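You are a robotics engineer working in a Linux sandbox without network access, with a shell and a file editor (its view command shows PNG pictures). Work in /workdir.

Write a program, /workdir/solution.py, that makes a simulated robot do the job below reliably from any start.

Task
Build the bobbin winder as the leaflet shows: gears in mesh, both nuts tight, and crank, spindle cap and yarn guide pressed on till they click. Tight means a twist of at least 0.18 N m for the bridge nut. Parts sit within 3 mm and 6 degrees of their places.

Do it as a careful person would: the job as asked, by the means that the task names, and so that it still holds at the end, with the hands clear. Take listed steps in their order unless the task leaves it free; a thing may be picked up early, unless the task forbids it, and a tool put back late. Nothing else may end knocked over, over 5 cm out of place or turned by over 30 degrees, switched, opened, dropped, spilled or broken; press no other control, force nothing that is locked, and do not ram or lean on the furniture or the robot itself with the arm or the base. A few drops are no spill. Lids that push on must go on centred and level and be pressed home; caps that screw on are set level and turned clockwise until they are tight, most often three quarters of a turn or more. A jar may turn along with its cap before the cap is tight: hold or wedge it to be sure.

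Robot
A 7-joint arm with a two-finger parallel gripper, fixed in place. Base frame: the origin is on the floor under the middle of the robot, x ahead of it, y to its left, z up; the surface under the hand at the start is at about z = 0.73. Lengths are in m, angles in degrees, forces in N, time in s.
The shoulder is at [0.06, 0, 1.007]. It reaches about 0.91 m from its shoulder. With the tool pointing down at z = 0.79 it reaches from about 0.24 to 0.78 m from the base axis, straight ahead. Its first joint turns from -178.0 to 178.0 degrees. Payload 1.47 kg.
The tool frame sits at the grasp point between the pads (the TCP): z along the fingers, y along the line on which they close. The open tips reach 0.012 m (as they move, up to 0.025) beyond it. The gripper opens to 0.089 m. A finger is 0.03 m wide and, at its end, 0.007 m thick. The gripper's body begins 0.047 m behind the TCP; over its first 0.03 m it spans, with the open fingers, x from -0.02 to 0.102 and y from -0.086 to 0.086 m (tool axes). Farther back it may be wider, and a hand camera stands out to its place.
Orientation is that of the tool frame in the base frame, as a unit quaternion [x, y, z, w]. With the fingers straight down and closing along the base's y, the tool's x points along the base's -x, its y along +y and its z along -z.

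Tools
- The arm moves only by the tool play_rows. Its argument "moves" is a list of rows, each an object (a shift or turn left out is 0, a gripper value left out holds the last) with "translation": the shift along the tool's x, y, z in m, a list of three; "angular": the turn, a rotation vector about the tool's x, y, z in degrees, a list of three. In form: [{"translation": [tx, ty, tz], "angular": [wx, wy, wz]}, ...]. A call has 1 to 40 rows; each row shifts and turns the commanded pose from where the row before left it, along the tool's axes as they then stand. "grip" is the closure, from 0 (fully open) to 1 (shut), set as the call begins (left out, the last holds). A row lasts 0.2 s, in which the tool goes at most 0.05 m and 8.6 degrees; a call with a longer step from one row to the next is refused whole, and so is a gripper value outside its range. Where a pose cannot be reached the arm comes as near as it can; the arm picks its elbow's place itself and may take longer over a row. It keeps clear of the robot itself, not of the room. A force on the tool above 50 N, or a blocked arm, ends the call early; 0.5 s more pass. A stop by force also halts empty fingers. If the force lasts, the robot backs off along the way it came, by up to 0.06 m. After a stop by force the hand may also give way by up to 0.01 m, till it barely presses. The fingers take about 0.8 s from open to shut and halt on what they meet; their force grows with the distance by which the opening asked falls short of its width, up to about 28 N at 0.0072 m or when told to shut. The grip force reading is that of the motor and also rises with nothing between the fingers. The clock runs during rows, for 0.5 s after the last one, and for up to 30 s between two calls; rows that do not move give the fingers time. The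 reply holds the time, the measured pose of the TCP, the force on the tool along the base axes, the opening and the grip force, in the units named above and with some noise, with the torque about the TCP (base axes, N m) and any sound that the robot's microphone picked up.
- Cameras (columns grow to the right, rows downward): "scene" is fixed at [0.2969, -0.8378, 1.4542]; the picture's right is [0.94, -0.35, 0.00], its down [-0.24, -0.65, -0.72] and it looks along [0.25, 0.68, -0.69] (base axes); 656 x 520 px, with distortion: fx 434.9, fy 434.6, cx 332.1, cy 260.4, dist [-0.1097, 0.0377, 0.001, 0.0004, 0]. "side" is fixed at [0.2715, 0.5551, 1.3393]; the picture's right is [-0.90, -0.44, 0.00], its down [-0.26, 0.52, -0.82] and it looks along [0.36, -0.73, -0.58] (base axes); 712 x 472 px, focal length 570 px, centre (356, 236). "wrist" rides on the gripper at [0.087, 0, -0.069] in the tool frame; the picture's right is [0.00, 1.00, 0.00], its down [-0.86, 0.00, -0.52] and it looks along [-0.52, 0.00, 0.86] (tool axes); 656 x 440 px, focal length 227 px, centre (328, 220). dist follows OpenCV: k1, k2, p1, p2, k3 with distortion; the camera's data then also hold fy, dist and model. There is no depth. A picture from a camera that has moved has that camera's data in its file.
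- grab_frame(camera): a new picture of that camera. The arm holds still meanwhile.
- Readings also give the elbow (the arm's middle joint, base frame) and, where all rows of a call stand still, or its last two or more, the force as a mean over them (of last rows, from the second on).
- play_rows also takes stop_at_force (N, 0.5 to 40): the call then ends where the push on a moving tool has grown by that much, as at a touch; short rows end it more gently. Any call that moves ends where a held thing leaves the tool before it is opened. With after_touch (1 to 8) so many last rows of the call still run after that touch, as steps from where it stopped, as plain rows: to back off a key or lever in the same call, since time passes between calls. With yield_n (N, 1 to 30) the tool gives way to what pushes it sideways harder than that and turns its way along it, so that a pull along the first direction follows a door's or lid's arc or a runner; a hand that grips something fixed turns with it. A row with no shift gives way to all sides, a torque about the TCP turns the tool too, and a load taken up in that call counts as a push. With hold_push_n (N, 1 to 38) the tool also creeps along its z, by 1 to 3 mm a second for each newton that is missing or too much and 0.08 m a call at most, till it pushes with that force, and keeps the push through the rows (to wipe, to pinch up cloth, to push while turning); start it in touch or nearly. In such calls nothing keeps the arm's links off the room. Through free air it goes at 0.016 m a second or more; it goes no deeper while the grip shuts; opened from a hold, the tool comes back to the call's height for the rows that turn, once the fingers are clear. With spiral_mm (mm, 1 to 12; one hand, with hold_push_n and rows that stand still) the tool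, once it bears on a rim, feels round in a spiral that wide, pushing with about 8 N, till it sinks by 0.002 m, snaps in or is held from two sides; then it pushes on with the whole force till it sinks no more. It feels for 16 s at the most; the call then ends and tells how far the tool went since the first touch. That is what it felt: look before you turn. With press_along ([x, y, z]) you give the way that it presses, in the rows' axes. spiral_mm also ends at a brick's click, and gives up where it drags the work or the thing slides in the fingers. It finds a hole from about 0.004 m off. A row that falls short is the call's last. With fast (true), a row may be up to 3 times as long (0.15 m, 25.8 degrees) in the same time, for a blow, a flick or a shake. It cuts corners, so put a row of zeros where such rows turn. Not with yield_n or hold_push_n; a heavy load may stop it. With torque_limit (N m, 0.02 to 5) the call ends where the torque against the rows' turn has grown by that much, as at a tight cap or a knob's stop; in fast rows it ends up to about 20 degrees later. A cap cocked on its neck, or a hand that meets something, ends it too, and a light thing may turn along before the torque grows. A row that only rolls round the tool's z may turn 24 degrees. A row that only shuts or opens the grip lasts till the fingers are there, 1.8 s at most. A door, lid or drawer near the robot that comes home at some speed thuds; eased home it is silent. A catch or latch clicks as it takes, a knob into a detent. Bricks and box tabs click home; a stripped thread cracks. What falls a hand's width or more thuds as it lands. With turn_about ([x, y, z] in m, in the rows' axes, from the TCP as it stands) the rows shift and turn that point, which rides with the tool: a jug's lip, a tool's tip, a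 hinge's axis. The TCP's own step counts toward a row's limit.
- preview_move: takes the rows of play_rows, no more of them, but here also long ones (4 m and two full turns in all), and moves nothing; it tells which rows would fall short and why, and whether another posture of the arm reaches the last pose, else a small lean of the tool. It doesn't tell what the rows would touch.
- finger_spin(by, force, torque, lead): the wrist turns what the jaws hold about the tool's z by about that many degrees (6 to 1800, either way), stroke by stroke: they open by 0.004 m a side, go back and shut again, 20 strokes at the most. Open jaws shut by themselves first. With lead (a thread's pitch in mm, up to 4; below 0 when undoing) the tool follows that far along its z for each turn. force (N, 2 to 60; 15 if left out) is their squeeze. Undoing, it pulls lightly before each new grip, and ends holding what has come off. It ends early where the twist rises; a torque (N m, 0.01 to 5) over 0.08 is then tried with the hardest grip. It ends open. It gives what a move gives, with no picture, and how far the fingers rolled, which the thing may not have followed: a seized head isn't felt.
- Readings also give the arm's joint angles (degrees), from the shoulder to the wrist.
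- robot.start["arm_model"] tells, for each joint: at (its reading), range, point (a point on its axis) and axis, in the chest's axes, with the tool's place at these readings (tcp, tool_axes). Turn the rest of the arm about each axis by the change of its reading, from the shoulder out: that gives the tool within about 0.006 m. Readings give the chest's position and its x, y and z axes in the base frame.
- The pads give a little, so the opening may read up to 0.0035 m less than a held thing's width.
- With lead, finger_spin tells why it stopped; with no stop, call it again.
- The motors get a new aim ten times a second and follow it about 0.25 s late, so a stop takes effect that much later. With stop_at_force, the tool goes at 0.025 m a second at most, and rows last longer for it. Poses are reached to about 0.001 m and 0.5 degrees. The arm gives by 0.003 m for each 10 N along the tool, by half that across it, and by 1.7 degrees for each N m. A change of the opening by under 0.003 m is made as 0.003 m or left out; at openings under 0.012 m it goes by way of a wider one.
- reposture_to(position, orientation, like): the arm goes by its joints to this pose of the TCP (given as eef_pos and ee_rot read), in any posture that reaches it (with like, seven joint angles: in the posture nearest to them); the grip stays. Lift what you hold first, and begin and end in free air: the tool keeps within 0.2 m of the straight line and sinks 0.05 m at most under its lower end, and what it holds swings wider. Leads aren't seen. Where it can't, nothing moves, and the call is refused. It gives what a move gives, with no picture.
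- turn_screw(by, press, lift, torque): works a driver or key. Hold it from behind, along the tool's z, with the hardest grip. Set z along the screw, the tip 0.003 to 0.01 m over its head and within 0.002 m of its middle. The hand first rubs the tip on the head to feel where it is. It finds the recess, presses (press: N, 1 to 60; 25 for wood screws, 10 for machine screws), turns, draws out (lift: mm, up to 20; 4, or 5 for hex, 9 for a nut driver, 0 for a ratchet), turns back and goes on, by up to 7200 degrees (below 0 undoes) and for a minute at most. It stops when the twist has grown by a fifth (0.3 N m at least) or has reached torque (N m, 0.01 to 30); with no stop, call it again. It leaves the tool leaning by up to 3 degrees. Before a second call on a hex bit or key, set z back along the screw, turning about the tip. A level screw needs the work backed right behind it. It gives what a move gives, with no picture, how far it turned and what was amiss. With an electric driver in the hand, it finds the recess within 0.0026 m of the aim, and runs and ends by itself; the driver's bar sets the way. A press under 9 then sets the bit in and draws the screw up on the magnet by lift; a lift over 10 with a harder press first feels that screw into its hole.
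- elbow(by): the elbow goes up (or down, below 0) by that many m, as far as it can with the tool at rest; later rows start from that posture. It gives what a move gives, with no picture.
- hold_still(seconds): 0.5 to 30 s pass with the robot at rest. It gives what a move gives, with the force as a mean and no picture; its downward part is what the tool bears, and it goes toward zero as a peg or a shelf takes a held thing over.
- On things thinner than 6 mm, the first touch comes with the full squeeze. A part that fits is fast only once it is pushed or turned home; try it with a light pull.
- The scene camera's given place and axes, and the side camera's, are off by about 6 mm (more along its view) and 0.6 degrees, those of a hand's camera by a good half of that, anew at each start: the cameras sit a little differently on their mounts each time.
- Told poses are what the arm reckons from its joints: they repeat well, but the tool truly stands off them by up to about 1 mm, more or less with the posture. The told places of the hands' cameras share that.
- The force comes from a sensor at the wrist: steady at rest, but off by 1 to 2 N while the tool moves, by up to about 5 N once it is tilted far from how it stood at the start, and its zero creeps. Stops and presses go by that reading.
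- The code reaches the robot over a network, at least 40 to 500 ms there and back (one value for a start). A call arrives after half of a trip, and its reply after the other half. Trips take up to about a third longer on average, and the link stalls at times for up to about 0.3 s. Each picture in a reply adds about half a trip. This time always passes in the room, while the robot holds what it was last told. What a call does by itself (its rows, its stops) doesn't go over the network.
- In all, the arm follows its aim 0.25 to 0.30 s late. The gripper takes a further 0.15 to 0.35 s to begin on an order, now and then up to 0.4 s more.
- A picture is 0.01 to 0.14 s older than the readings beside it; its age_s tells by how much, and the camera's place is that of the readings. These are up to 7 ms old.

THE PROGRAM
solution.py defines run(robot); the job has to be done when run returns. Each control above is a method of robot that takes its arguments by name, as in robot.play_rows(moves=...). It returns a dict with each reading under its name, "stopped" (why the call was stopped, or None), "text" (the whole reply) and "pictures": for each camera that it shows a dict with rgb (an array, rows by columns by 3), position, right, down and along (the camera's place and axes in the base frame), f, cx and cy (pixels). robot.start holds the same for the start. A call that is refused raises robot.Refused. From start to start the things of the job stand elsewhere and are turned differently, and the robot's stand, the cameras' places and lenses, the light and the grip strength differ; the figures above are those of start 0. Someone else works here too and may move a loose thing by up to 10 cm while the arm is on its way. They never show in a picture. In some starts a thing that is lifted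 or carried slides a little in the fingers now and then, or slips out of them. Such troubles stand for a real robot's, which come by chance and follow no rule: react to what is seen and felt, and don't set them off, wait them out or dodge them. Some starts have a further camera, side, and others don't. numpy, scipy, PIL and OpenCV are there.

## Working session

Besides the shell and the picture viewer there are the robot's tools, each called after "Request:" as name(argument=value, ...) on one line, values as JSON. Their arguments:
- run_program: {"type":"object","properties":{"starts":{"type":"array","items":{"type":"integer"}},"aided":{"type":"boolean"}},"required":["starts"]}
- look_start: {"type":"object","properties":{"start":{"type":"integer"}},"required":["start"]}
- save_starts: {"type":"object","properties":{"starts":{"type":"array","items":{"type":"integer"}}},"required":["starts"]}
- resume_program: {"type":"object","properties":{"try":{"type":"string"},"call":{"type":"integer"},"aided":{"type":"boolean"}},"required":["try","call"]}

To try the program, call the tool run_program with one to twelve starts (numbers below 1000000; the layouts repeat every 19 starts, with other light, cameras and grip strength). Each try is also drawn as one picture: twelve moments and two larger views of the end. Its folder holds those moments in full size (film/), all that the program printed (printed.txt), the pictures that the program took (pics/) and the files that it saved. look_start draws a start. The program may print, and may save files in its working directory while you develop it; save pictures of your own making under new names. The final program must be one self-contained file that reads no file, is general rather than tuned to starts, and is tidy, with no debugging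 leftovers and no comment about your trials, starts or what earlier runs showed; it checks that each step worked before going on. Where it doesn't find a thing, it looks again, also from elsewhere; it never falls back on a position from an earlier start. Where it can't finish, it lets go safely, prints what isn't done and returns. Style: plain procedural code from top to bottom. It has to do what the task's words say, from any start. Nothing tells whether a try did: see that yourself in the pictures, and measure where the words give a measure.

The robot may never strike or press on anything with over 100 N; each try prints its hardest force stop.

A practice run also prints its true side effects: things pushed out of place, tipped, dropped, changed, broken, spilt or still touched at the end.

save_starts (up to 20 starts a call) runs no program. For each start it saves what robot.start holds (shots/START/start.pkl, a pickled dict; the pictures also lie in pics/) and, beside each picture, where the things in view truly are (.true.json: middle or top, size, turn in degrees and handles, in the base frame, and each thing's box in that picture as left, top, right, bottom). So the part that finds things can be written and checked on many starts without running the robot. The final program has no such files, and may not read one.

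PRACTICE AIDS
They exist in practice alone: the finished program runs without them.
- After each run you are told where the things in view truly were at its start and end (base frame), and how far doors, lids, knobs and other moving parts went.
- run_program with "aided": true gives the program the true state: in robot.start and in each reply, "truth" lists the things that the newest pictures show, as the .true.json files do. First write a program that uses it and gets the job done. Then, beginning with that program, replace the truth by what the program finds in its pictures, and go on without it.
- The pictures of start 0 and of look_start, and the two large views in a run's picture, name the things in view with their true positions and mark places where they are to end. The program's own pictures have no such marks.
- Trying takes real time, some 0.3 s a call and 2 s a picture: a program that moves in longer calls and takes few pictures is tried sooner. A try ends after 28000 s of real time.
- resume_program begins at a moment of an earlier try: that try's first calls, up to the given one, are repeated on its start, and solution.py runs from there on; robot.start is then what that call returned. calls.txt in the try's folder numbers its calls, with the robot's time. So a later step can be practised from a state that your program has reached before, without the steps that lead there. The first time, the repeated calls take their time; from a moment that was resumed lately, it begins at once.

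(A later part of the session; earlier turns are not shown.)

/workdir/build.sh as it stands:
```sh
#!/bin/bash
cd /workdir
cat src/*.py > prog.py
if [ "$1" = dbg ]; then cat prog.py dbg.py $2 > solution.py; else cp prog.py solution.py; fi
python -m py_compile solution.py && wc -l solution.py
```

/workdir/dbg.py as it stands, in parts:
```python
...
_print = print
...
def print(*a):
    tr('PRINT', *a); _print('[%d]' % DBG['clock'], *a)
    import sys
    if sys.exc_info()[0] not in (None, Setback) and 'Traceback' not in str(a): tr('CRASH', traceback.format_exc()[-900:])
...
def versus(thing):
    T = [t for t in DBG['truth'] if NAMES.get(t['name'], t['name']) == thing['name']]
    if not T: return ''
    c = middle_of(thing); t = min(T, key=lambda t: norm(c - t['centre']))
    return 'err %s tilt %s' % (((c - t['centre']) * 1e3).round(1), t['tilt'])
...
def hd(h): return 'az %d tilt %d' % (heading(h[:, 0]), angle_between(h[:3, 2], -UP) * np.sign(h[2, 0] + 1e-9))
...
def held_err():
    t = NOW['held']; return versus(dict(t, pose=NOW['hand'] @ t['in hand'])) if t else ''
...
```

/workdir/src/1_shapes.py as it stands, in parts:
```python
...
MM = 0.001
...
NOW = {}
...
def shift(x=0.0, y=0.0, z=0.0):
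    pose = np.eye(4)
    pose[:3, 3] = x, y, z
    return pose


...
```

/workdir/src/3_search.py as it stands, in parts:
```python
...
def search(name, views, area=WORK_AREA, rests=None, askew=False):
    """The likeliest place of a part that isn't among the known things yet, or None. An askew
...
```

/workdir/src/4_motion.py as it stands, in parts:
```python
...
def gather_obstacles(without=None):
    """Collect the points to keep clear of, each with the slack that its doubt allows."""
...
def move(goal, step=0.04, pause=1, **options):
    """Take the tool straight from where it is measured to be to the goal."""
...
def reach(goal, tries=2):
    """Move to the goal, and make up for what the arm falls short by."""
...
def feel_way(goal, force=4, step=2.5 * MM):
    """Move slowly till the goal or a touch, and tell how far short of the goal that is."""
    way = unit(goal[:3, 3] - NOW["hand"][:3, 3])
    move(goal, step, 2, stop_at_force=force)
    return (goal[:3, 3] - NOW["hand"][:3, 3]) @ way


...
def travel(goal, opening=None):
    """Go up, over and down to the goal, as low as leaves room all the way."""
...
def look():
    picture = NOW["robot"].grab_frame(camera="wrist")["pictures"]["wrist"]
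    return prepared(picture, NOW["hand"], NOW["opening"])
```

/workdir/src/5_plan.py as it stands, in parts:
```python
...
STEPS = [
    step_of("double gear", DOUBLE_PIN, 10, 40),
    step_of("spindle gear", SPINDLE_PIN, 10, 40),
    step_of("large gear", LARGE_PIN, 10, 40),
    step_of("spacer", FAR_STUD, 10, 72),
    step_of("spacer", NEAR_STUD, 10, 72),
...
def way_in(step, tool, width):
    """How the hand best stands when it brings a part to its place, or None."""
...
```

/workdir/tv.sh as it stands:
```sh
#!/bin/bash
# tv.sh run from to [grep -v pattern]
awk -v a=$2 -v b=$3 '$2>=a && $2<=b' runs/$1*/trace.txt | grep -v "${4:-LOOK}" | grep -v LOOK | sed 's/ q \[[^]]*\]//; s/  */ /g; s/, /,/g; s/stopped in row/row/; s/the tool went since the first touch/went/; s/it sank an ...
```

```bash
cd /workdir && ./build.sh dbg exp_drop.py
```

```text
2000 solution.py
```

Request:
run_program(starts=[57,64,70,71,75,74,63,77], aided=true)

```text
start 57: the program ran to its end; ended at 1980 s after 1252 calls; force stops 0; side effects: none; picture: runs/028_start57/film.png
truly, at the start (base frame, m): spindle gear middle [0.881, 0.115, 0.8], turned -85.0 degrees; double gear middle [0.657, 0.035, 0.748], turned 17.0 degrees; large gear middle [0.547, 0.18, 0.77], turned -1.0 degrees; spacer middle [0.743, -0.128, 0.749], turned 8.0 degrees; spacer middle [0.452, -0.125, 0.749], turned -8.0 degrees; bridge middle [0.677, -0.188, 0.735], turned 85.0 degrees; drive collar middle [0.614, -0.414, 0.736], turned -91.0 degrees; wooden bobbin middle [0.548, -0.513, 0.763], turned 70.0 degrees; tension disc middle [0.43, -0.558, 0.734], turned 52.0 degrees; tension weight middle [0.496, -0.396, 0.739], turned 40.0 degrees; bridge nut middle [0.424, -0.194, 0.736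], turned 1.0 degrees; bridge nut middle [0.368, -0.32, 0.736], turned -118.0 degrees; crank middle [0.382, -0.426, 0.741], turned 22.0 degrees; spindle cap middle [0.56, -0.459, 0.739], turned -166.0 degrees; yarn guide middle [0.639, -0.496, 0.738], turned 14.0 degrees; winder base middle [0.563, -0.19, 0.766], turned -90.0 degrees
truly, at the end (base frame, m): spindle gear middle [0.408, -0.352, 0.81], turned 170.0 degrees; double gear middle [0.433, -0.306, 0.758], turned -55.0 degrees; large gear middle [0.462, -0.253, 0.778], turned -60.0 degrees; spacer middle [0.388, -0.388, 0.759], turned 100.0 degrees; spacer middle [0.492, -0.197, 0.759], turned 72.0 degrees; bridge middle [0.439, -0.294, 0.783], turned -119.0 degrees; drive collar middle [0.407, -0.352, 0.798], turned -123.0 degrees; wooden bobbin middle [0.408, -0.352, 0.837], turned 24.0 degrees; tension disc middle [0.43, -0.558, 0.734], turned 52.0 degrees; tension weight middle [0.496, -0.396, 0.739], turned 40.0 degrees; bridge nut middle [0.492, -0.198, 0.794], turned 87.0 degrees; bridge nut middle [0.388, -0.388, 0.8], turned -150.0 degrees; crank middle [0.452, -0.27, 0.826], turned -119.0 degrees; spindle cap middle [0.51, -0.335, 0.739], turned 15.0 degrees; yarn guide middle [0.639, -0.496, 0.738], turned 14.0 degrees; forked post middle [0.493, 0.42, 0.775], turned -90.0 degrees
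[101] Beginning again: the double gear slipped out of the fingers.
[540] Beginning again: the nut slipped out of the fingers.
[756] Beginning again: the crank slipped out of the fingers.
[909] One view is left out: the arm refused a move (it found no way there; nothing moved).
[1011] Beginning again: the crank slipped out of the fingers.
[1088] Beginning again: the crank slipped out of the fingers.
[1245] One view is left out: the arm refused a move (it found no way there; nothing moved).
[1380] Beginning again: the bobbin slipped out of the fingers.
[1536] One view is left out: the arm refused a move (it found no way there; nothing moved).
[1655] Beginning again: the spindle cap slipped out of the fingers.
[1752] Beginning again: the spindle cap doesn't come free.
[1763] While getting clear: something lies where the spindle cap was to be set down.
[1768] While getting clear: the spindle cap slipped out of the fingers.
[1805] Beginning again: the base plate isn't in sight.
[1839] Beginning again: the base plate isn't in sight.
[1873] Beginning again: the base plate isn't in sight.
[1907] Beginning again: the base plate isn't in sight.
[1938] Beginning again: the base plate isn't in sight.
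[1971] Beginning again: the base plate isn't in sight.
[1980] Not done: spindle cap, tension disc, yarn guide, tension weight.

start 64: the program ran to its end; ended at 2592 s after 1587 calls; force stops 0; side effects: none; picture: runs/028_start64/film.png
truly, at the start (base frame, m): spindle gear middle [0.787, 0.47, 0.8], turned 137.0 degrees; double gear middle [0.64, 0.337, 0.748], turned 9.0 degrees; large gear middle [0.431, 0.323, 0.768], turned -98.0 degrees; spacer middle [0.561, 0.401, 0.749], turned -4.0 degrees; spacer middle [0.705, 0.24, 0.749], turned -167.0 degrees; bridge middle [0.673, 0.046, 0.735], turned -87.0 degrees; drive collar middle [0.636, -0.178, 0.736], turned 50.0 degrees; wooden bobbin middle [0.645, -0.3, 0.763], turned -23.0 degrees; tension disc middle [0.413, -0.174, 0.734], turned -2.0 degrees; tension weight middle [0.718, -0.41, 0.739], turned 152.0 degrees; bridge nut middle [0.724, -0.115, 0.736], turned -68.0 degrees; bridge nut middle [0.523, -0.316, 0.736], turned 23.0 degrees; crank middle [0.539, -0.147, 0.741], turned -30.0 degrees; spindle cap middle [0.416, -0.027, 0.739], turned 96.0 degrees; yarn guide middle [0.592, -0.235, 0.738], turned -73.0 degrees; winder base middle [0.563, 0.06, 0.766], turned -90.0 degrees
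truly, at the end (base frame, m): spindle gear middle [0.563, 0.02, 0.81], turned -32.0 degrees; double gear middle [0.563, 0.072, 0.758], turned -19.0 degrees; large gear middle [0.563, 0.132, 0.778], turned -122.0 degrees; spacer middle [0.562, -0.021, 0.759], turned 11.0 degrees; spacer middle [0.563, 0.196, 0.759], turned -92.0 degrees; bridge middle [0.563, 0.086, 0.783], turned -90.0 degrees; drive collar middle [0.563, 0.019, 0.798], turned 70.0 degrees; wooden bobbin middle [0.563, 0.019, 0.837], turned 7.0 degrees; tension disc middle [0.535, -0.07, 0.774], turned 55.0 degrees; tension weight middle [0.564, -0.08, 0.752], turned -90.0 degrees; bridge nut middle [0.563, -0.022, 0.8], turned -110.0 degrees; bridge nut middle [0.563, 0.195, 0.8], turned 23.0 degrees; crank middle [0.564, 0.112, 0.826], turned -86.0 degrees; spindle cap middle [0.563, 0.02, 0.88], turned 78.0 degrees; yarn guide middle [0.591, -0.07, 0.775], turned 18.0 degrees; winder base middle [0.563, 0.06, 0.766], turned -90.0 degrees
truly, parts that move: light switch rocker turns from -7 (shut) to 7 (open) degrees: 7 at the start, 7 to 7 on the way, 7 at the end
[187] Beginning again: the spindle gear slipped out of the fingers.
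[291] Beginning again: the spindle gear slipped out of the fingers.
[475] Beginning again: the spindle gear can't be taken the right way.
[673] Beginning again: the bridge slipped out of the fingers.
[793] Beginning again: the nut slipped out of the fingers.
[901] Beginning again: the nut had to be pushed clear.
[976] Beginning again: the nut had to be pushed clear.
[1061] Beginning again: the nut slipped out of the fingers.
[1114] Beginning again: the nut can't be reached.
[1196] Beginning again: the nut can't be reached.
[1331] Beginning again: the nut slipped out of the fingers.
[1608] Beginning again: the spindle cap slipped out of the fingers.
[1657] Beginning again: the spindle cap can't be reached.
[1863] Beginning again: the tension disc slipped out of the fingers.
[2060] Beginning again: the tension weight slipped out of the fingers.
[2175] Beginning again: the tension weight isn't at its place.
[2227] Beginning again: the tension weight can't be reached.
[2294] Beginning again: the tension weight can't be reached.
[2362] Beginning again: the tension weight can't be reached.
[2432] Beginning again: the tension weight can't be reached.
[2500] Beginning again: the tension weight can't be reached.
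[2568] Beginning again: the tension weight can't be reached.
[2591] Not done: tension weight.

start 70: the program ran to its end; ended at 954 s after 496 calls; force stops 0; side effects: none; picture: runs/028_start70/film.png
truly, at the start (base frame, m): spindle gear middle [0.741, 0.21, 0.8], turned -12.0 degrees; double gear middle [0.615, 0.243, 0.748], turned 46.0 degrees; large gear middle [0.371, 0.106, 0.768], turned -147.0 degrees; spacer middle [0.6, 0.397, 0.749], turned -13.0 degrees; spacer middle [0.651, 0.381, 0.749], turned -144.0 degrees; bridge middle [0.669, 0.048, 0.735], turned -90.0 degrees; drive collar middle [0.457, 0.008, 0.736], turned 14.0 degrees; wooden bobbin middle [0.618, -0.228, 0.763], turned -20.0 degrees; tension disc middle [0.822, -0.305, 0.734], turned 128.0 degrees; tension weight middle [0.372, -0.325, 0.739], turned 98.0 degrees; bridge nut middle [0.591, -0.444, 0.736], turned -108.0 degrees; bridge nut middle [0.551, -0.293, 0.736], turned 81.0 degrees; crank middle [0.54, -0.374, 0.741], turned 164.0 degrees; spindle cap middle [0.399, -0.218, 0.739], turned 104.0 degrees; yarn guide middle [0.381, -0.02, 0.738], turned 167.0 degrees; winder base middle [0.563, 0.01, 0.766], turned -90.0 degrees
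truly, at the end (base frame, m): spindle gear middle [0.563, -0.03, 0.81], turned -50.0 degrees; double gear middle [0.563, 0.022, 0.758], turned 52.0 degrees; large gear middle [0.563, 0.082, 0.778], turned -157.0 degrees; spacer middle [0.592, -0.039, 0.749], turned 134.0 degrees; spacer middle [0.563, 0.145, 0.759], turned -54.0 degrees; bridge middle [0.669, 0.048, 0.735], turned -90.0 degrees; drive collar middle [0.457, 0.008, 0.736], turned 14.0 degrees; wooden bobbin middle [0.618, -0.228, 0.763], turned -20.0 degrees; tension disc middle [0.822, -0.305, 0.734], turned 128.0 degrees; tension weight middle [0.372, -0.325, 0.739], turned 98.0 degrees; bridge nut middle [0.591, -0.444, 0.736], turned -108.0 degrees; bridge nut middle [0.551, -0.293, 0.736], turned 81.0 degrees; crank middle [0.54, -0.374, 0.741], turned 164.0 degrees; spindle cap middle [0.399, -0.218, 0.739], turned 104.0 degrees; yarn guide middle [0.381, -0.02, 0.738], turned 167.0 degrees; spool spindle middle [0.613, 0.54, 0.786], turned -90.0 degrees
[109] Beginning again: the double gear slipped out of the fingers.
[402] Beginning again: the spacer slipped out of the fingers.
[491] Beginning again: the spacer slipped out of the fingers.
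[553] Beginning again: the spacer can't be reached.
[640] Beginning again: the spacer can't be reached.
[714] Beginning again: the spacer can't be reached.
[784] Beginning again: the spacer can't be reached.
[859] Beginning again: the spacer can't be reached.
[944] Beginning again: something is no longer where it was.
[954] Not done: spacer, bridge, nut, nut, crank, drive collar, bobbin, spindle cap, tension disc, yarn guide, tension weight.

start 71: the program ran to its end; ended at 2348 s after 1116 calls; force stops 0; side effects: none; picture: runs/028_start71/film.png
truly, at the start (base frame, m): spindle gear middle [0.446, 0.381, 0.8], turned 62.0 degrees; double gear middle [0.425, 0.467, 0.748], turned -176.0 degrees; large gear middle [0.41, 0.255, 0.768], turned 92.0 degrees; spacer middle [0.548, 0.491, 0.749], turned -163.0 degrees; spacer middle [0.58, 0.417, 0.749], turned -88.0 degrees; bridge middle [0.692, 0.243, 0.735], turned -108.0 degrees; drive collar middle [0.596, -0.065, 0.736], turned -32.0 degrees; wooden bobbin middle [0.74, -0.079, 0.763], turned 134.0 degrees; tension disc middle [0.454, 0.168, 0.734], turned 19.0 degrees; tension weight middle [0.757, -0.149, 0.739], turned 115.0 degrees; bridge nut middle [0.472, -0.087, 0.736], turned 108.0 degrees; bridge nut middle [0.483, -0.145, 0.736], turned -139.0 degrees; crank middle [0.847, -0.117, 0.741], turned 24.0 degrees; spindle cap middle [0.436, 0.063, 0.739], turned -162.0 degrees; yarn guide middle [0.543, -0.268, 0.738], turned -114.0 degrees; winder base middle [0.563, 0.21, 0.766], turned -90.0 degrees
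truly, at the end (base frame, m): spindle gear middle [0.562, 0.17, 0.81], turned -8.0 degrees; double gear middle [0.563, 0.222, 0.758], turned 176.0 degrees; large gear middle [0.563, 0.282, 0.778], turned 82.0 degrees; spacer middle [0.562, 0.128, 0.759], turned -148.0 degrees; spacer middle [0.563, 0.346, 0.759], turned -44.0 degrees; bridge middle [0.562, 0.237, 0.783], turned -90.0 degrees; drive collar middle [0.563, 0.17, 0.798], turned 29.0 degrees; wooden bobbin middle [0.563, 0.17, 0.837], turned -83.0 degrees; tension disc middle [0.388, 0.311, 0.734], turned -101.0 degrees; tension weight middle [0.757, -0.149, 0.739], turned 115.0 degrees; bridge nut middle [0.563, 0.345, 0.8], turned 54.0 degrees; bridge nut middle [0.562, 0.128, 0.8], turned 26.0 degrees; crank middle [0.563, 0.262, 0.826], turned -88.0 degrees; spindle cap middle [0.603, 0.187, 0.749], turned 133.0 degrees; yarn guide middle [0.543, -0.268, 0.738], turned -114.0 degrees; winder base middle [0.562, 0.21, 0.766], turned -90.0 degrees
[429] Beginning again: the nut slipped out of the fingers.
[708] Beginning again: the crank slipped out of the fingers.
[1139] Beginning again: the bobbin slipped out of the fingers.
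[1451] Beginning again: the spindle cap slipped out of the fingers.
[1571] Beginning again: the spindle cap can't be reached.
[1792] Beginning again: the spindle cap isn't at its place.
[1889] Beginning again: the spindle cap had to be pushed clear.
[2053] Beginning again: the spindle cap isn't at its place.
[2122] Beginning again: the spindle cap can't be reached.
[2220] Beginning again: the spindle cap can't be reached.
[2321] Beginning again: the spindle cap can't be reached.
[2348] Not done: spindle cap, tension disc, yarn guide, tension weight.

start 75: the program ran to its end; ended at 1871 s after 1075 calls; force stops 0; side effects: none; picture: runs/028_start75/film.png
truly, at the start (base frame, m): spindle gear middle [0.529, 0.341, 0.8], turned -65.0 degrees; double gear middle [0.285, 0.246, 0.748], turned -25.0 degrees; large gear middle [0.684, 0.411, 0.769], turned 31.0 degrees; spacer middle [0.388, 0.236, 0.749], turned -99.0 degrees; spacer middle [0.647, 0.301, 0.749], turned 2.0 degrees; bridge middle [0.689, 0.129, 0.735], turned -104.0 degrees; drive collar middle [0.827, -0.21, 0.736], turned -109.0 degrees; wooden bobbin middle [0.607, -0.349, 0.763], turned 59.0 degrees; tension disc middle [0.679, -0.261, 0.734], turned 6.0 degrees; tension weight middle [0.612, -0.257, 0.739], turned -24.0 degrees; bridge nut middle [0.527, -0.29, 0.736], turned 177.0 degrees; bridge nut middle [0.586, -0.193, 0.736], turned -126.0 degrees; crank middle [0.505, -0.385, 0.741], turned 10.0 degrees; spindle cap middle [0.398, -0.178, 0.739], turned -13.0 degrees; yarn guide middle [0.509, -0.169, 0.738], turned -116.0 degrees
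truly, at the end (base frame, m): spindle gear middle [0.561, 0.019, 0.81], turned -116.0 degrees; double gear middle [0.561, 0.072, 0.758], turned -55.0 degrees; large gear middle [0.562, 0.132, 0.778], turned 8.0 degrees; spacer middle [0.561, -0.022, 0.759], turned -69.0 degrees; spacer middle [0.564, 0.195, 0.759], turned 62.0 degrees; bridge middle [0.562, 0.087, 0.783], turned -90.0 degrees; drive collar middle [0.561, 0.019, 0.798], turned -114.0 degrees; wooden bobbin middle [0.561, 0.019, 0.837], turned 88.0 degrees; tension disc middle [0.532, -0.07, 0.774], turned 108.0 degrees; tension weight middle [0.531, -0.07, 0.788], turned -7.0 degrees; bridge nut middle [0.56, -0.022, 0.8], turned 111.0 degrees; bridge nut middle [0.563, 0.195, 0.8], turned -97.0 degrees; crank middle [0.562, 0.112, 0.826], turned -91.0 degrees; spindle cap middle [0.561, 0.019, 0.88], turned 14.0 degrees; yarn guide middle [0.587, -0.071, 0.775], turned -103.0 degrees; winder base middle [0.561, 0.06, 0.766], turned -91.0 degrees
[116] Beginning again: the double gear slipped out of the fingers.
[631] Beginning again: the nut slipped out of the fingers.
[939] Beginning again: the crank slipped out of the fingers.
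[1260] Beginning again: the tension disc slipped out of the fingers.
[1399] Beginning again: the yarn guide slipped out of the fingers.
[1541] Beginning again: the yarn guide doesn't go home.
[1705] Beginning again: there is no room to bring the tension weight in.
[1871] The bobbin winder is built.

start 74: the program ran to its end; ended at 2037 s after 1320 calls; force stops 0; side effects: none; picture: runs/028_start74/film.png
truly, at the start (base frame, m): spindle gear middle [0.748, 0.38, 0.8], turned 7.0 degrees; double gear middle [0.644, 0.413, 0.748], turned 101.0 degrees; large gear middle [0.415, 0.109, 0.768], turned -79.0 degrees; spacer middle [0.512, 0.227, 0.749], turned 159.0 degrees; spacer middle [0.587, 0.302, 0.749], turned 84.0 degrees; bridge middle [0.668, 0.001, 0.735], turned -94.0 degrees; drive collar middle [0.423, -0.151, 0.736], turned -175.0 degrees; wooden bobbin middle [0.446, -0.029, 0.763], turned -172.0 degrees; tension disc middle [0.393, -0.266, 0.734], turned 53.0 degrees; tension weight middle [0.65, -0.28, 0.739], turned 64.0 degrees; bridge nut middle [0.707, -0.263, 0.736], turned -48.0 degrees; bridge nut middle [0.789, -0.331, 0.736], turned -70.0 degrees; crank middle [0.726, -0.196, 0.741], turned 95.0 degrees; spindle cap middle [0.599, -0.196, 0.739], turned 128.0 degrees; yarn guide middle [0.576, -0.274, 0.738], turned -20.0 degrees; winder base middle [0.563, 0.01, 0.766], turned -90.0 degrees
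truly, at the end (base frame, m): spindle gear middle [0.563, -0.031, 0.81], turned -115.0 degrees; double gear middle [0.563, 0.022, 0.758], turned -153.0 degrees; large gear middle [0.562, 0.082, 0.778], turned -89.0 degrees; spacer middle [0.562, 0.145, 0.759], turned -141.0 degrees; spacer middle [0.563, -0.072, 0.759], turned 10.0 degrees; bridge middle [0.562, 0.037, 0.783], turned -90.0 degrees; drive collar middle [0.563, -0.031, 0.798], turned -115.0 degrees; wooden bobbin middle [0.563, -0.03, 0.837], turned 56.0 degrees; tension disc middle [0.393, -0.266, 0.734], turned 53.0 degrees; tension weight middle [0.661, -0.282, 0.739], turned 63.0 degrees; bridge nut middle [0.562, 0.145, 0.8], turned 57.0 degrees; bridge nut middle [0.563, -0.072, 0.794], turned -162.0 degrees; crank middle [0.561, 0.062, 0.826], turned -94.0 degrees; spindle cap middle [0.57, -0.042, 0.881], turned 120.0 degrees; yarn guide middle [0.638, -0.282, 0.738], turned -13.0 degrees; winder base middle [0.562, 0.01, 0.766], turned -90.0 degrees
[88] Beginning again: something is no longer where it was.
[288] Beginning again: the large gear slipped out of the fingers.
[435] Beginning again: the spacer slipped out of the fingers.
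[709] Beginning again: the nut slipped out of the fingers.
[887] Beginning again: the nut slipped out of the fingers.
[1208] Beginning again: the bobbin slipped out of the fingers.
[1407] Beginning again: the spindle cap slipped out of the fingers.
[1485] Beginning again: the spindle cap had to be pushed clear.
[1608] Beginning again: the spindle cap isn't at its place.
[1682] Beginning again: the spindle cap had to be pushed clear.
[1810] Beginning again: the spindle cap hasn't clicked.
[1836] Beginning again: the spindle cap isn't at its place.
[1911] Beginning again: the spindle cap had to be pushed clear.
[2030] Beginning again: the spindle cap isn't at its place.
[2037] Not done: spindle cap, tension disc, yarn guide, tension weight.

start 63: the program ran to its end; ended at 2110 s after 1290 calls; force stops 0; side effects: none; picture: runs/028_start63/film.png
truly, at the start (base frame, m): spindle gear middle [0.472, 0.347, 0.8], turned -23.0 degrees; double gear middle [0.707, 0.549, 0.748], turned -97.0 degrees; large gear middle [0.424, 0.154, 0.768], turned -79.0 degrees; spacer middle [0.562, 0.455, 0.749], turned -145.0 degrees; spacer middle [0.632, 0.401, 0.749], turned -156.0 degrees; bridge middle [0.69, 0.091, 0.735], turned -72.0 degrees; drive collar middle [0.629, -0.343, 0.736], turned -95.0 degrees; wooden bobbin middle [0.561, -0.135, 0.763], turned 37.0 degrees; tension disc middle [0.549, -0.275, 0.734], turned -83.0 degrees; tension weight middle [0.625, -0.141, 0.739], turned -59.0 degrees; bridge nut middle [0.699, -0.357, 0.736], turned 75.0 degrees; bridge nut middle [0.394, -0.166, 0.736], turned -174.0 degrees; crank middle [0.466, -0.136, 0.741], turned 89.0 degrees; spindle cap middle [0.663, -0.279, 0.739], turned -135.0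 degrees; yarn guide middle [0.742, -0.117, 0.738], turned -19.0 degrees; locking pin middle [0.496, 0.603, 0.758], turned -90.0 degrees
truly, at the end (base frame, m): spindle gear middle [0.562, 0.069, 0.81], turned -45.0 degrees; double gear middle [0.562, 0.122, 0.758], turned -167.0 degrees; large gear middle [0.562, 0.182, 0.778], turned -95.0 degrees; spacer middle [0.562, 0.028, 0.759], turned -131.0 degrees; spacer middle [0.563, 0.245, 0.759], turned -97.0 degrees; bridge middle [0.562, 0.137, 0.783], turned -90.0 degrees; drive collar middle [0.563, 0.07, 0.798], turned -57.0 degrees; wooden bobbin middle [0.563, 0.07, 0.837], turned 69.0 degrees; tension disc middle [0.533, -0.02, 0.774], turned -78.0 degrees; tension weight middle [0.533, -0.02, 0.788], turned -68.0 degrees; bridge nut middle [0.561, 0.028, 0.794], turned 38.0 degrees; bridge nut middle [0.562, 0.245, 0.8], turned -114.0 degrees; crank middle [0.562, 0.162, 0.826], turned -90.0 degrees; spindle cap middle [0.562, 0.069, 0.88], turned -59.0 degrees; yarn guide middle [0.59, -0.02, 0.775], turned -29.0 degrees; winder base middle [0.562, 0.11, 0.766], turned -90.0 degrees
truly, parts that move: light switch rocker turns from -7 (shut) to 7 (open) degrees: 7 at the start, 7 to 7 on the way, 7 at the end
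[105] Beginning again: the double gear slipped out of the fingers.
[232] Beginning again: the double gear slipped out of the fingers.
[496] Beginning again: the large gear slipped out of the fingers.
[813] Beginning again: the nut slipped out of the fingers.
[1005] Beginning again: the crank slipped out of the fingers.
[1162] One view is left out: the arm refused a move (it found no way there; nothing moved).
[1371] Beginning again: the spindle cap slipped out of the fingers.
[1511] Beginning again: the tension disc slipped out of the fingers.
[1700] Beginning again: the yarn guide doesn't go home.
[1771] One view is left out: the arm refused a move (it found no way there; nothing moved).
[1895] Beginning again: the tension weight slipped out of the fingers.
[2109] The bobbin winder is built.

start 77: the program ran to its end; ended at 1217 s after 663 calls; force stops 0; side effects: none; picture: runs/028_start77/film.png
truly, at the start (base frame, m): spindle gear middle [0.457, -0.044, 0.8], turned -110.0 degrees; double gear middle [0.729, 0.144, 0.748], turned -89.0 degrees; large gear middle [0.488, 0.249, 0.768], turned 28.0 degrees; spacer middle [0.743, 0.074, 0.749], turned -129.0 degrees; spacer middle [0.643, 0.411, 0.749], turned -100.0 degrees; bridge middle [0.702, -0.091, 0.735], turned -89.0 degrees; drive collar middle [0.593, -0.27, 0.736], turned 131.0 degrees; wooden bobbin middle [0.741, -0.431, 0.763], turned -158.0 degrees; tension disc middle [0.596, -0.448, 0.734], turned -66.0 degrees; tension weight middle [0.618, -0.351, 0.739], turned 38.0 degrees; bridge nut middle [0.502, -0.131, 0.736], turned 11.0 degrees; bridge nut middle [0.835, -0.287, 0.736], turned -141.0 degrees; crank middle [0.45, -0.411, 0.741], turned 160.0 degrees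; spindle cap middle [0.504, -0.346, 0.739], turned -52.0 degrees; yarn guide middle [0.42, -0.289, 0.738], turned -147.0 degrees; winder base middle [0.613, -0.04, 0.766], turned -90.0 degrees
truly, at the end (base frame, m): spindle gear middle [0.612, -0.08, 0.81], turned -120.0 degrees; double gear middle [0.613, -0.028, 0.758], turned -116.0 degrees; large gear middle [0.613, 0.032, 0.778], turned 0.0 degrees; spacer middle [0.613, 0.095, 0.759], turned 141.0 degrees; spacer middle [0.612, -0.121, 0.759], turned -40.0 degrees; bridge middle [0.613, -0.013, 0.783], turned -90.0 degrees; drive collar middle [0.593, -0.27, 0.736], turned 131.0 degrees; wooden bobbin middle [0.741, -0.431, 0.763], turned -158.0 degrees; tension disc middle [0.596, -0.448, 0.734], turned -66.0 degrees; tension weight middle [0.618, -0.351, 0.739], turned 38.0 degrees; bridge nut middle [0.613, 0.095, 0.8], turned -63.0 degrees; bridge nut middle [0.578, -0.146, 0.746], turned 65.0 degrees; crank middle [0.45, -0.411, 0.741], turned 160.0 degrees; spindle cap middle [0.504, -0.346, 0.739], turned -52.0 degrees; yarn guide middle [0.42, -0.289, 0.738], turned -147.0 degrees; winder base middle [0.612, -0.04, 0.766], turned -90.0 degrees
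[355] Beginning again: the nut slipped out of the fingers.
[613] Beginning again: the nut slipped out of the fingers.
[701] Beginning again: the nut slipped out of the fingers.
[762] Beginning again: the nut can't be reached.
[844] Beginning again: the nut can't be reached.
[927] Beginning again: the nut can't be reached.
[1011] Beginning again: the nut can't be reached.
[1093] Beginning again: the nut can't be reached.
[1178] Beginning again: the nut can't be reached.
[1216] Not done: nut, crank, drive collar, bobbin, spindle cap, tension disc, yarn guide, tension weight.
```

```bash
cd /workdir; grep -c CRASH runs/028_*/trace.txt | tr '\n' ' '; echo; ./tv.sh 028_start57 1645 1772 "IS_THERE -> [^s]\|\. repo" | awk '$2>1700 || !/\. play/' | cut -c1-190
```

```text
runs/028_start57/trace.txt:0 runs/028_start63/trace.txt:0 runs/028_start64/trace.txt:0 runs/028_start70/trace.txt:0 runs/028_start71/trace.txt:0 runs/028_start74/trace.txt:0 runs/028_start75/trace.txt:0 runs/028_start77/trace.txt:0 
 990 1648.0 FEEL_WAY -> short 0.0 (2s)
 990 1648.0 THREAD_ON 
 992 1651.8 DROP spindle cap [ 18. -120. 207.]
 995 1655.3 PRINT Beginning again: the spindle cap slipped out of the fingers.
 995 1655.3 GET_CLEAR 
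 998 1659.6 TAKE_STOCK ['spindle cap']
1026 1692.2 FOLLOW_BASE -> True 0.58 (0s)
1031 1700.5 . play 3 p [0.5542,-0.2945,0.9392] F [0.8,0.3,0.9] Tz -0.03 o 0.0888 g 0.2 
1034 1703.7 . play 3 p [0.4941,-0.2585,0.9398] F [0.8,0.0,1.8] Tz -0.05 o 0.0888 g 0.0 
1037 1707.7 . play 3 p [0.5697,-0.3262,0.9393] F [0.9,0.1,1.0] Tz -0.02 o 0.0888 g 0.1 
1038 1707.7 SEARCH -> None (1s)
1038 1707.7 SEARCH -> None (2s)
1038 1707.7 SEARCH -> spindle cap 0.66 [ 0.5488 -0.3034 0.749 ] up 7 askew True (13s)
1038 1707.7 FOUND spindle cap ('0.66',True,array([ -14.,-114.,19.]),7) TRUE [(array([ -12.,-113.,21.]),90)]
1038 1707.7 TAKE_STOCK -> ([],[0.6,-3.6,1.1,-0.0,-0.2,-0.2]) (49s)
1038 1707.7 CHOOSE_PART -> (array([ 0.5488,-0.3034,0.749 ]),'az 47 tilt 6',0.036,array([ 0.3878,-0.31 ])) (37s)
1039 1739.2 . play 1 grip=0.6 p [0.5694,-0.3267,0.9393] F [1.3,0.3,0.8] Tz -0.02 o 0.0364 g 0.0 
1041 1741.8 . play 5 p [0.5495,-0.3218,0.8589] F [1.2,0.6,0.7] Tz 0.01 o 0.0364 g 0.0 
1042 1741.8 IS_THERE -> spindle cap True 0.63 err [-1.6 -0.5 -2. ] tilt 90 (0s)
1043 1743.7 . play 6 p [0.5456,-0.3163,0.8044] F [1.0,0.3,1.0] Tz 0.0 o 0.0364 g 0.0 
1044 1744.9 . play 3 p [0.5455,-0.3166,0.8047] F [1.5,0.4,0.6] Tz 0.0 o 0.0364 g 0.0 
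1045 1744.9 IS_THERE -> spindle cap True 0.58 err [-2.5 -2. -2. ] tilt 90 (0s)
1046 1746.2 . play 3 p [0.5443,-0.3182,0.8046] F [1.4,-0.1,0.5] Tz 0.0 o 0.0364 g 0.0 
1047 1749.0 . play 11 stop_a=4 p [0.5422,-0.3156,0.7694] F [1.0,0.2,0.6] Tz -0.01 o 0.0364 g 0.1 
1047 1749.0 FEEL_WAY -> short -0.2 (1s)
1048 1750.3 . play 1 grip=1.0 p [0.5401,-0.3138,0.7695] F [-4.8,4.7,4.1] Tz -0.04 o 0.024 g 28.9 
1049 1752.0 . play 16 stop_a=15 p [0.5413,-0.3126,0.7799] F [1.2,2.9,-11.5] Tz -0.06 o 0.022 g 27.7 row 6: touch
1049 1752.0 FEEL_WAY -> short 57.3 (7s)
1049 1752.0 PRINT Beginning again: the spindle cap doesn't come free.
1049 1752.0 GET_CLEAR 
1050 1753.4 . play 4 p [0.5413,-0.3127,0.7798] F [-1.6,5.8,-8.7] Tz -0.04 o 0.022 g 27.8 
1051 1757.2 . play 16 stop_a=15 p [0.5427,-0.3138,0.8444] F [1.5,3.4,-15.2] Tz 0.04 o 0.0216 g 27.8 
1051 1757.2 FEEL_WAY -> short 1.0 (17s)
1051 1757.2 SET_DOWN 
1052 1758.3 . play 1 p [0.5408,-0.3158,0.8617] F [0.4,0.8,-16.4] Tz 0.03 o 0.0216 g 27.6 
1054 1762.1 . play 4 p [0.3771,-0.3064,0.7862] F [-3.4,-3.5,-11.9] Tz -0.02 o 0.0216 g 28.3 
1055 1763.3 . play 20 stop_a=3 p [0.3772,-0.3065,0.7857] F [1.8,0.8,-13.5] Tz -0.06 o 0.0216 g 27.3 row 3: touch
1055 1763.3 FEEL_WAY -> short 33.5 (4s)
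1055 1763.3 PRINT While getting clear: something lies where the spindle cap was to be set down.
1056 1764.7 . play 4 p [0.3772,-0.3066,0.7853] F [1.4,0.3,-13.0] Tz -0.17 o 0.0216 g 27.5 
1057 1766.7 . play 7 stop_a=15 p [0.3783,-0.304,0.8079] F [5.1,3.2,-15.4] Tz -0.06 o 0.022 g 27.3 
1057 1766.7 FEEL_WAY -> short 0.9 (8s)
1057 1766.7 SET_DOWN 
1058 1767.7 . play 1 p [0.3774,-0.3046,0.8277] F [4.5,2.8,-14.7] Tz -0.07 o 0.0224 g 28.0 
1059 1768.8 PRINT While getting clear: the spindle cap slipped out of the fingers.
1060 1770.2 . play 4 p [0.3438,-0.4177,0.8268] F [3.6,3.4,-14.9] Tz -0.05 o 0.006 g 28.1 
1061 1771.9 . play 1 grip=0.84 p [0.3439,-0.4187,0.8276] F [0.9,0.3,1.0] Tz -0.01 o 0.014 g 0.0 
```

```bash
cd /workdir && cat > t.py <<'E'
import glob,re,numpy as np
F=[]
for f in glob.glob('runs/02[4678]_*/trace.txt'):
    for l in open(f):
        if 'stop_a=15' in l:
            F.append((eval(re.search(r'F (\[.*?\])',l)[1])[2],f[5:16],l.split()[0],'touch' in l))
F.sort();print(len(F),F[:12],F[-3:]);print([f for f in F if f[3]])
E
python t.py; echo ---63; ./tv.sh 028_start63 1560 1712 "IS_THERE -> [^y]\|\. repo\|play [1-8] p" | cut -c1-170 | tail -62
```

```text
356 [(-15.4, '028_start57', '1057', False), (-15.2, '028_start57', '1051', False), (-11.5, '028_start57', '1049', True), (-2.8, '028_start64', '284', False), (-2.7, '028_start75', '890', False), (-2.2, '028_start75', '851', False), (-2.1, '026_start52', '72', False), (-2.1, '028_start75', '790', False), (-2.0, '028_start75', '947', False), (-1.9, '028_start75', '500', False), (-1.8, '026_start52', '95', False), (-1.8, '027_start60', '199', False)] [(1.5, '028_start57', '946', False), (1.5, '028_start63', '1035', False), (2.0, '027_start57', '347', False)]
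[(-11.5, '028_start57', '1049', True)]
---63
 968 1604.7 . play 1 grip=0.1 p [0.5344,-0.0191,0.8764] F [0.8,-0.3,0.0] Tz 0.01 o 0.0795 g 0.1 
 971 1607.5 IS_THERE -> yarn guide True 0.67 err [0.3 0.1 0.5] tilt 89 (0s)
 973 1609.7 IS_THERE -> yarn guide True 0.70 err [-0.1 -0. 0.5] tilt 89 (0s)
 976 1615.3 . play 11 stop_a=4 p [0.7417,-0.1175,0.7535] F [1.0,-0.7,0.0] Tz 0.0 o 0.0795 g 0.1 
 976 1615.3 FEEL_WAY -> short -1.0 (1s)
 977 1617.2 . play 1 grip=1.0 p [0.7408,-0.1169,0.7538] F [0.9,-0.5,-0.1] Tz -0.02 o 0.066 g 27.7 
 978 1619.7 . play 9 stop_a=15 p [0.7413,-0.1168,0.7835] F [0.9,-0.6,-0.5] Tz 0.0 o 0.066 g 27.4 
 978 1619.7 FEEL_WAY -> short 0.3 (2s)
 978 1619.7 SET_DOWN 
 981 1626.3 . play 19 stop_a=3 p [0.555,-0.2258,0.7535] F [1.1,-0.6,0.0] Tz -0.02 o 0.066 g 27.5 row 15: touch
 981 1626.3 FEEL_WAY -> short 6.7 (2s)
 981 1626.3 LET_GO 
 982 1627.6 . play 1 grip=0.17 p [0.555,-0.2258,0.7535] F [0.8,-0.5,0.0] Tz -0.02 o 0.074 g 0.1 
 983 1629.5 CHOOSE_PART -> (array([ 0.556 ,-0.2266,0.7385]),'az -135 tilt 45',0.03,False) (1s)
 985 1633.9 . play 1 grip=0.66 p [0.5438,-0.2151,0.8234] F [0.8,-0.4,0.0] Tz -0.02 o 0.03 g 0.1 
 988 1638.0 IS_THERE -> yarn guide True 0.73 err [-0.3 0.1 0.5] tilt 89 (0s)
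 991 1641.5 IS_THERE -> yarn guide True 0.70 err [0.1 0.5 0.5] tilt 89 (0s)
 993 1645.8 . play 11 stop_a=4 p [0.5633,-0.2191,0.7595] F [-0.1,0.2,1.3] Tz 0.05 o 0.03 g 0.0 
 993 1645.8 FEEL_WAY -> short -0.3 (1s)
 994 1647.1 . play 1 grip=1.0 p [0.5633,-0.219,0.7596] F [-0.3,0.3,1.4] Tz 0.05 o 0.0155 g 27.8 
 995 1649.6 . play 9 stop_a=15 p [0.5635,-0.2191,0.7892] F [-0.3,0.1,0.9] Tz 0.04 o 0.0155 g 28.3 
 995 1649.6 FEEL_WAY -> short 0.4 (2s)
 995 1649.6 THREAD_ON 
1002 1660.8 . play 13 stop_a=4 p [0.6012,-0.0384,0.7977] F [0.7,-0.1,1.6] Tz 0.05 o 0.0155 g 28.1 row 5: touch
1002 1660.8 FEEL_WAY -> short 18.9 (3s)
1004 1663.3 . play 11 stop_a=4 p [0.6014,-0.0402,0.8005] F [0.0,-0.8,2.7] Tz 0.04 o 0.0155 g 27.9 row 3: touch
1004 1663.3 FEEL_WAY -> short 21.8 (3s)
1006 1665.9 . play 12 stop_a=4 p [0.6021,-0.0381,0.7994] F [-0.2,-0.8,2.2] Tz 0.04 o 0.0155 g 28.2 row 4: touch
1006 1665.9 FEEL_WAY -> short 20.7 (3s)
1008 1668.5 . play 12 stop_a=4 p [0.6022,-0.0377,0.8002] F [0.0,-1.0,1.8] Tz 0.05 o 0.0155 g 27.9 row 3: touch
1008 1668.5 FEEL_WAY -> short 21.4 (2s)
1010 1671.0 . play 12 stop_a=4 p [0.6002,-0.0376,0.7996] F [0.4,-1.0,1.9] Tz 0.01 o 0.0155 g 27.7 row 3: touch
1010 1671.0 FEEL_WAY -> short 20.8 (2s)
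1012 1673.6 . play 12 stop_a=4 p [0.5995,-0.0387,0.8005] F [0.2,-0.8,2.4] Tz 0.04 o 0.0155 g 27.8 row 3: touch
1012 1673.6 FEEL_WAY -> short 21.7 (2s)
1014 1676.2 . play 12 stop_a=4 p [0.6005,-0.0403,0.8008] F [0.0,-0.7,2.3] Tz 0.03 o 0.0155 g 28.4 row 4: touch
1014 1676.2 FEEL_WAY -> short 22.0 (3s)
1016 1678.8 . play 12 stop_a=4 p [0.602,-0.0399,0.8005] F [0.3,-0.9,2.1] Tz 0.03 o 0.0155 g 28.2 row 3: touch
1016 1678.8 FEEL_WAY -> short 21.7 (3s)
1018 1681.4 . play 12 stop_a=4 p [0.6043,-0.0389,0.8006] F [0.2,-0.9,2.1] Tz 0.02 o 0.0155 g 27.8 row 3: touch
1018 1681.4 FEEL_WAY -> short 21.8 (2s)
1020 1684.0 . play 12 stop_a=4 p [0.6044,-0.037,0.8005] F [0.6,-1.0,2.5] Tz 0.06 o 0.0155 g 27.8 row 4: touch
1020 1684.0 FEEL_WAY -> short 21.8 (3s)
1022 1686.6 . play 12 stop_a=4 p [0.6012,-0.0356,0.8004] F [0.3,-0.9,2.5] Tz 0.06 o 0.0155 g 27.8 row 3: touch
1022 1686.6 FEEL_WAY -> short 21.6 (3s)
1024 1689.2 . play 12 stop_a=4 p [0.6002,-0.0363,0.8004] F [0.6,-0.8,1.8] Tz 0.04 o 0.0155 g 27.8 row 3: touch
1024 1689.2 FEEL_WAY -> short 21.6 (2s)
1026 1691.7 . play 12 stop_a=4 p [0.5975,-0.0374,0.8004] F [0.4,-0.6,2.0] Tz 0.05 o 0.0155 g 28.1 row 3: touch
1026 1691.7 FEEL_WAY -> short 21.7 (3s)
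1028 1694.3 . play 11 stop_a=4 p [0.5984,-0.0399,0.8005] F [0.2,-0.9,2.1] Tz 0.03 o 0.0155 g 28.1 row 3: touch
1028 1694.3 FEEL_WAY -> short 21.7 (2s)
1030 1696.9 . play 12 stop_a=4 p [0.5991,-0.042,0.8003] F [0.2,-0.5,2.7] Tz 0.04 o 0.0155 g 28.4 row 3: touch
1030 1696.9 FEEL_WAY -> short 21.6 (3s)
1032 1699.5 . play 12 stop_a=4 p [0.6022,-0.0414,0.8004] F [0.4,-0.7,2.0] Tz 0.04 o 0.0155 g 27.5 row 3: touch
1032 1699.5 FEEL_WAY -> short 21.7 (2s)
1033 1700.8 PRINT Beginning again: the yarn guide doesn't go home.
1033 1700.8 GET_CLEAR 
1035 1704.0 . play 5 stop_a=15 p [0.6033,-0.0408,0.8142] F [0.4,-0.7,1.5] Tz 0.03 o 0.0155 g 28.4 
1035 1704.0 FEEL_WAY -> short 0.0 (1s)
1035 1704.0 SET_DOWN 
1036 1705.3 REFUSED reposture_to it found no way there; nothing moved {'position': [0.4455034557512093,-0.17178123705674692,0.8892],'like': [-11.915795556218832,-8.385307
1037 1707.6 REFUSED reposture_to it found no way there; nothing moved {'position': [0.4455034557512093,-0.17178123705674692,0.8892],'like': [-11.915795556218832,-8.385307
```

```bash
cd /workdir && cat > t.py <<'E'
import glob,re,numpy as np
for f in sorted(glob.glob('runs/02[48]_*/trace.txt')):
    L=open(f).read().split('\n');i=[k for k,l in enumerate(L) if 'DO_STEP yarn' in l]
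    if not i: continue
    on=False;out=''
    for l in L[i[0]:]:
        if 'DO_STEP ->' in l: break
        if 'CHOOSE' in l: ch=re.search(r"'az.*?'",l)[0]
        if 'THREAD_ON' in l: on=True;out+='\n   '+ch;p0=None
        if on and 'LOOK' in l: out+=' '+re.search(r'err.*',l)[0][:34].replace('  ',' ') if 'err' in l else ''
        if on and 'stop_a=4' in l:
            p=np.array(eval(re.search(r'p (\[.*?\])',l)[1]))*1e3;p0=p if p0 is None else p0;n=l.split()[0]
        if on and 'FEEL_WAY' in l and out.count('(')<60: out+=' (%.1f,%.1f)%s'%(*(p-p0)[:2],l.split()[5])
        if 'LET_GO' in l or 'PRINT' in l:
            if on: out+=' #'+n
            on=False
    print(f[5:16],out[:700])
E
python t.py; python - <<'E'
import glob,re
print(open(glob.glob('runs/028_start63/trace.txt')[0]).read().split(' 996 ')[1].split(' 1003 ')[0].split('\n1005')[0][:2200])
E
```

```text
024_start27 
   'az -120 tilt 55' err [-0.4 0.  0.5] tilt 0') (1s) (0.0,0.0)4.9 #668
024_start28 
   'az -120 tilt 45' err [0.4 0.5 0.7] tilt 0') (1s) (0.0,0.0)5.0 #647
024_start29 
   'az -120 tilt 45' err [-0.4 0. -0.1] tilt 0') (1s) (0.0,0.0)4.2 #760
024_start30 
   'az -71 tilt 45' err [ 0.2 -0.1 0.9] tilt 0') (1s) (0.0,0.0)5.2 #673
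024_start32 
   'az 82 tilt 55' err [-0.6 0.8 0.8] tilt 0') (1s) (0.0,0.0)5.2 #805
024_start34 
   'az 44 tilt 54' err [-0.1 -0.2 -0.1] tilt 1') (1s) (0.0,0.0)4.5 #672
024_start35 
   'az 48 tilt 45' err [0.5 0.1 0.4] tilt 1') (1s) (0.0,0.0)15.9 (3.1,0.7)17.7 (1.9,2.8)17.4 (-0.4,2.7)17.5 (-2.3,1.7)17.5 (-1.8,-1.4)17.5 (-1.5,-2.0)17.8 (2.1,-1.4)17.5 #830
   'az -135 tilt 54' err [1.4 1.2 0.5] tilt 1') (1s) (0.0,0.0)4.1 #994
028_start63 
   'az -135 tilt 45' err [-0.9 0.5 0.9] tilt 0') (1s) (0.0,0.0)18.9 (0.2,-1.8)21.8 (0.9,0.3)20.7 (1.0,0.7)21.4 (-1.0,0.8)20.8 (-1.7,-0.3)21.7 (-0.7,-1.9)22.0 (0.8,-1.5)21.7 (3.1,-0.5)21.8 (3.2,1.4)21.8 (0.0,2.8)21.6 (-1.0,2.1)21.6 (-3.7,1.0)21.7 (-2.8,-1.5)21.7 (-2.1,-3.6)21.6 (1.0,-3.0)21.7 #1032
   'az -89 tilt 55' err [ 0.3 -0.8 1.8] tilt 3') (1s) (0.0,0.0)22.7 (-0.3,0.0)22.9 (1.7,-1.1)23.0 (1.2,1.6)22.9 (-0.8,0.8)10.2 #1122
028_start64 
   'az 10 tilt 55' err [ 0.3 -0.4 -0.1] tilt 0') (1s) (0.0,0.0)8.6 #1206
028_start75 
   'az -18 tilt -34' #1206
   'az -20 tilt -34' err [-0.  0. -1.1] tilt 1') (1s) (0.0,0.0)19.6 (0.2,0.3)20.0 (2.2,1.1)19.7 (0.6,1.7)19.8 (-0.7,2.1)19.6 (-1.6,0.0)17.7 (-0.3,-0.6)19.7 (1.4,-0.8)19.7 (3.4,0.7)19.7 (2.0,2.5)19.7 (0.4,3.6)19.7 (-1.7,3.0)19.7 (-2.2,1.7)19.4 (-3.4,-1.0)19.7 (-1.2,-1.5)19.5 (0.6,-2.8)19.6 #887
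   'az -34 tilt -34' err [ 0.2 -0.2 -1.6] tilt 0') (1s) (0.0,0.0)19.7 (0.2,0.5)19.6 (0.1,0.0)19.7 (0.5,1.4)19.8 (-0.3,2.1)19.6 (-2.5,-0.4)6.7 #964
1651.4    . play 2 p [0.5631, -0.2193, 0.8388] F [-0.1, 0.1, 0.6] Tz 0.03 o 0.0155 g 28.0 q [-8, 45, -1, 79, -34, 88, 138] 
 997 1655.2    . repo 0 p [0.6013, -0.0387, 0.8393] F [0.3, -0.7, 1.6] Tz 0.03 o 0.0155 g 27.6 q [-17, 49, 0, 71, 28, 95, 37] 
 998 1656.5    . play 3 p [0.6005, -0.0387, 0.8187] F [0.5, -0.8, 1.6] Tz 0.05 o 0.0155 g 27.6 q [-17, 50, 0, 71, 28, 93, 36] 
 999 1656.5    LOOK -> (213, 'err [-0.9  0.5  0.9] tilt 0') (1s)
1000 1657.9    . play 3 p [0.6018, -0.0383, 0.8049] F [0.4, -0.8, 1.7] Tz 0.03 o 0.0155 g 27.8 q [-17, 52, 0, 71, 28, 92, 35] 
1001 1659.2    . play 3 p [0.601, -0.0393, 0.8038] F [0.3, -0.9, 1.6] Tz 0.01 o 0.0155 g 27.5 q [-17, 52, 0, 71, 28, 92, 36] 
1002 1660.8     . play 13 stop_a=4 p [0.6012, -0.0384, 0.7977] F [0.7, -0.1, 1.6] Tz 0.05 o 0.0155 g 28.1 q [-17, 52, 0, 71, 28, 91, 35] stopped in row 5: touch
1002 1660.8    FEEL_WAY -> short 18.9 (3s)
1003 1662.1    . play 3 p [0.6017, -0.04, 0.8005] F [0.5, -0.3, 4.0] Tz 0.03 o 0.0155 g 28.2 q [-17, 53, 0, 70, 28, 92, 35] 
1004 1663.3     . play 11 stop_a=4 p [0.6014, -0.0402, 0.8005] F [0.0, -0.8, 2.7] Tz 0.04 o 0.0155 g 27.9 q [-17, 53, 0, 70, 28, 92, 35] stopped in row 3: touch
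1004 1663.3    FEEL_WAY -> short 21.8 (3s)
```

```bash
cd /workdir && cat > exp_guide.py <<'E'

STEPS[:] = [s for s in STEPS if s['name'] == 'yarn guide']
ATTEMPTS = 2
def thread_on(step):
    thing = NOW["held"]; gather_obstacles()
    way = way_in(step, inv(thing["in hand"]), thing["width"])
    over, hand = step["entry"] - step["rest"], way["hand"]
    travel(shift(z=over + 0.02) @ hand); look()
    _print('hand', hd(hand), 'held', held_err(), 'base', versus(NOW['base']))
    for dx, dy in [(0,0),(.8,0),(-.8,0),(0,.8),(0,-.8),(1.6,0),(-1.6,0),(0,1.6),(0,-1.6),(2.6,0),(-2.6,0),(0,2.6),(0,-2.6),(0,0)]:
        h = shift(dx*MM, dy*MM) @ hand
        reach(shift(z=over + 6 * MM) @ h, 3); out = []
        for force in (4, 10):
            feel_way(shift(z=over - 8 * MM) @ h, force)
            out.append(((NOW['hand'] - hand)[:3, 3] * 1e3 - [0, 0, over * 1e3]).round(1).tolist())
            if not NOW['stopped']: break
        move(shift(z=0.012) @ NOW['hand'], 0.004); look()
        _print((dx, dy), *out, held_err())
    raise KeyboardInterrupt
def get_clear(): pass
_r2 = run
def run(robot):
    try: _r2(robot)
    except KeyboardInterrupt: pass
E
./build.sh dbg exp_guide.py
```

```text
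1993 solution.py
```

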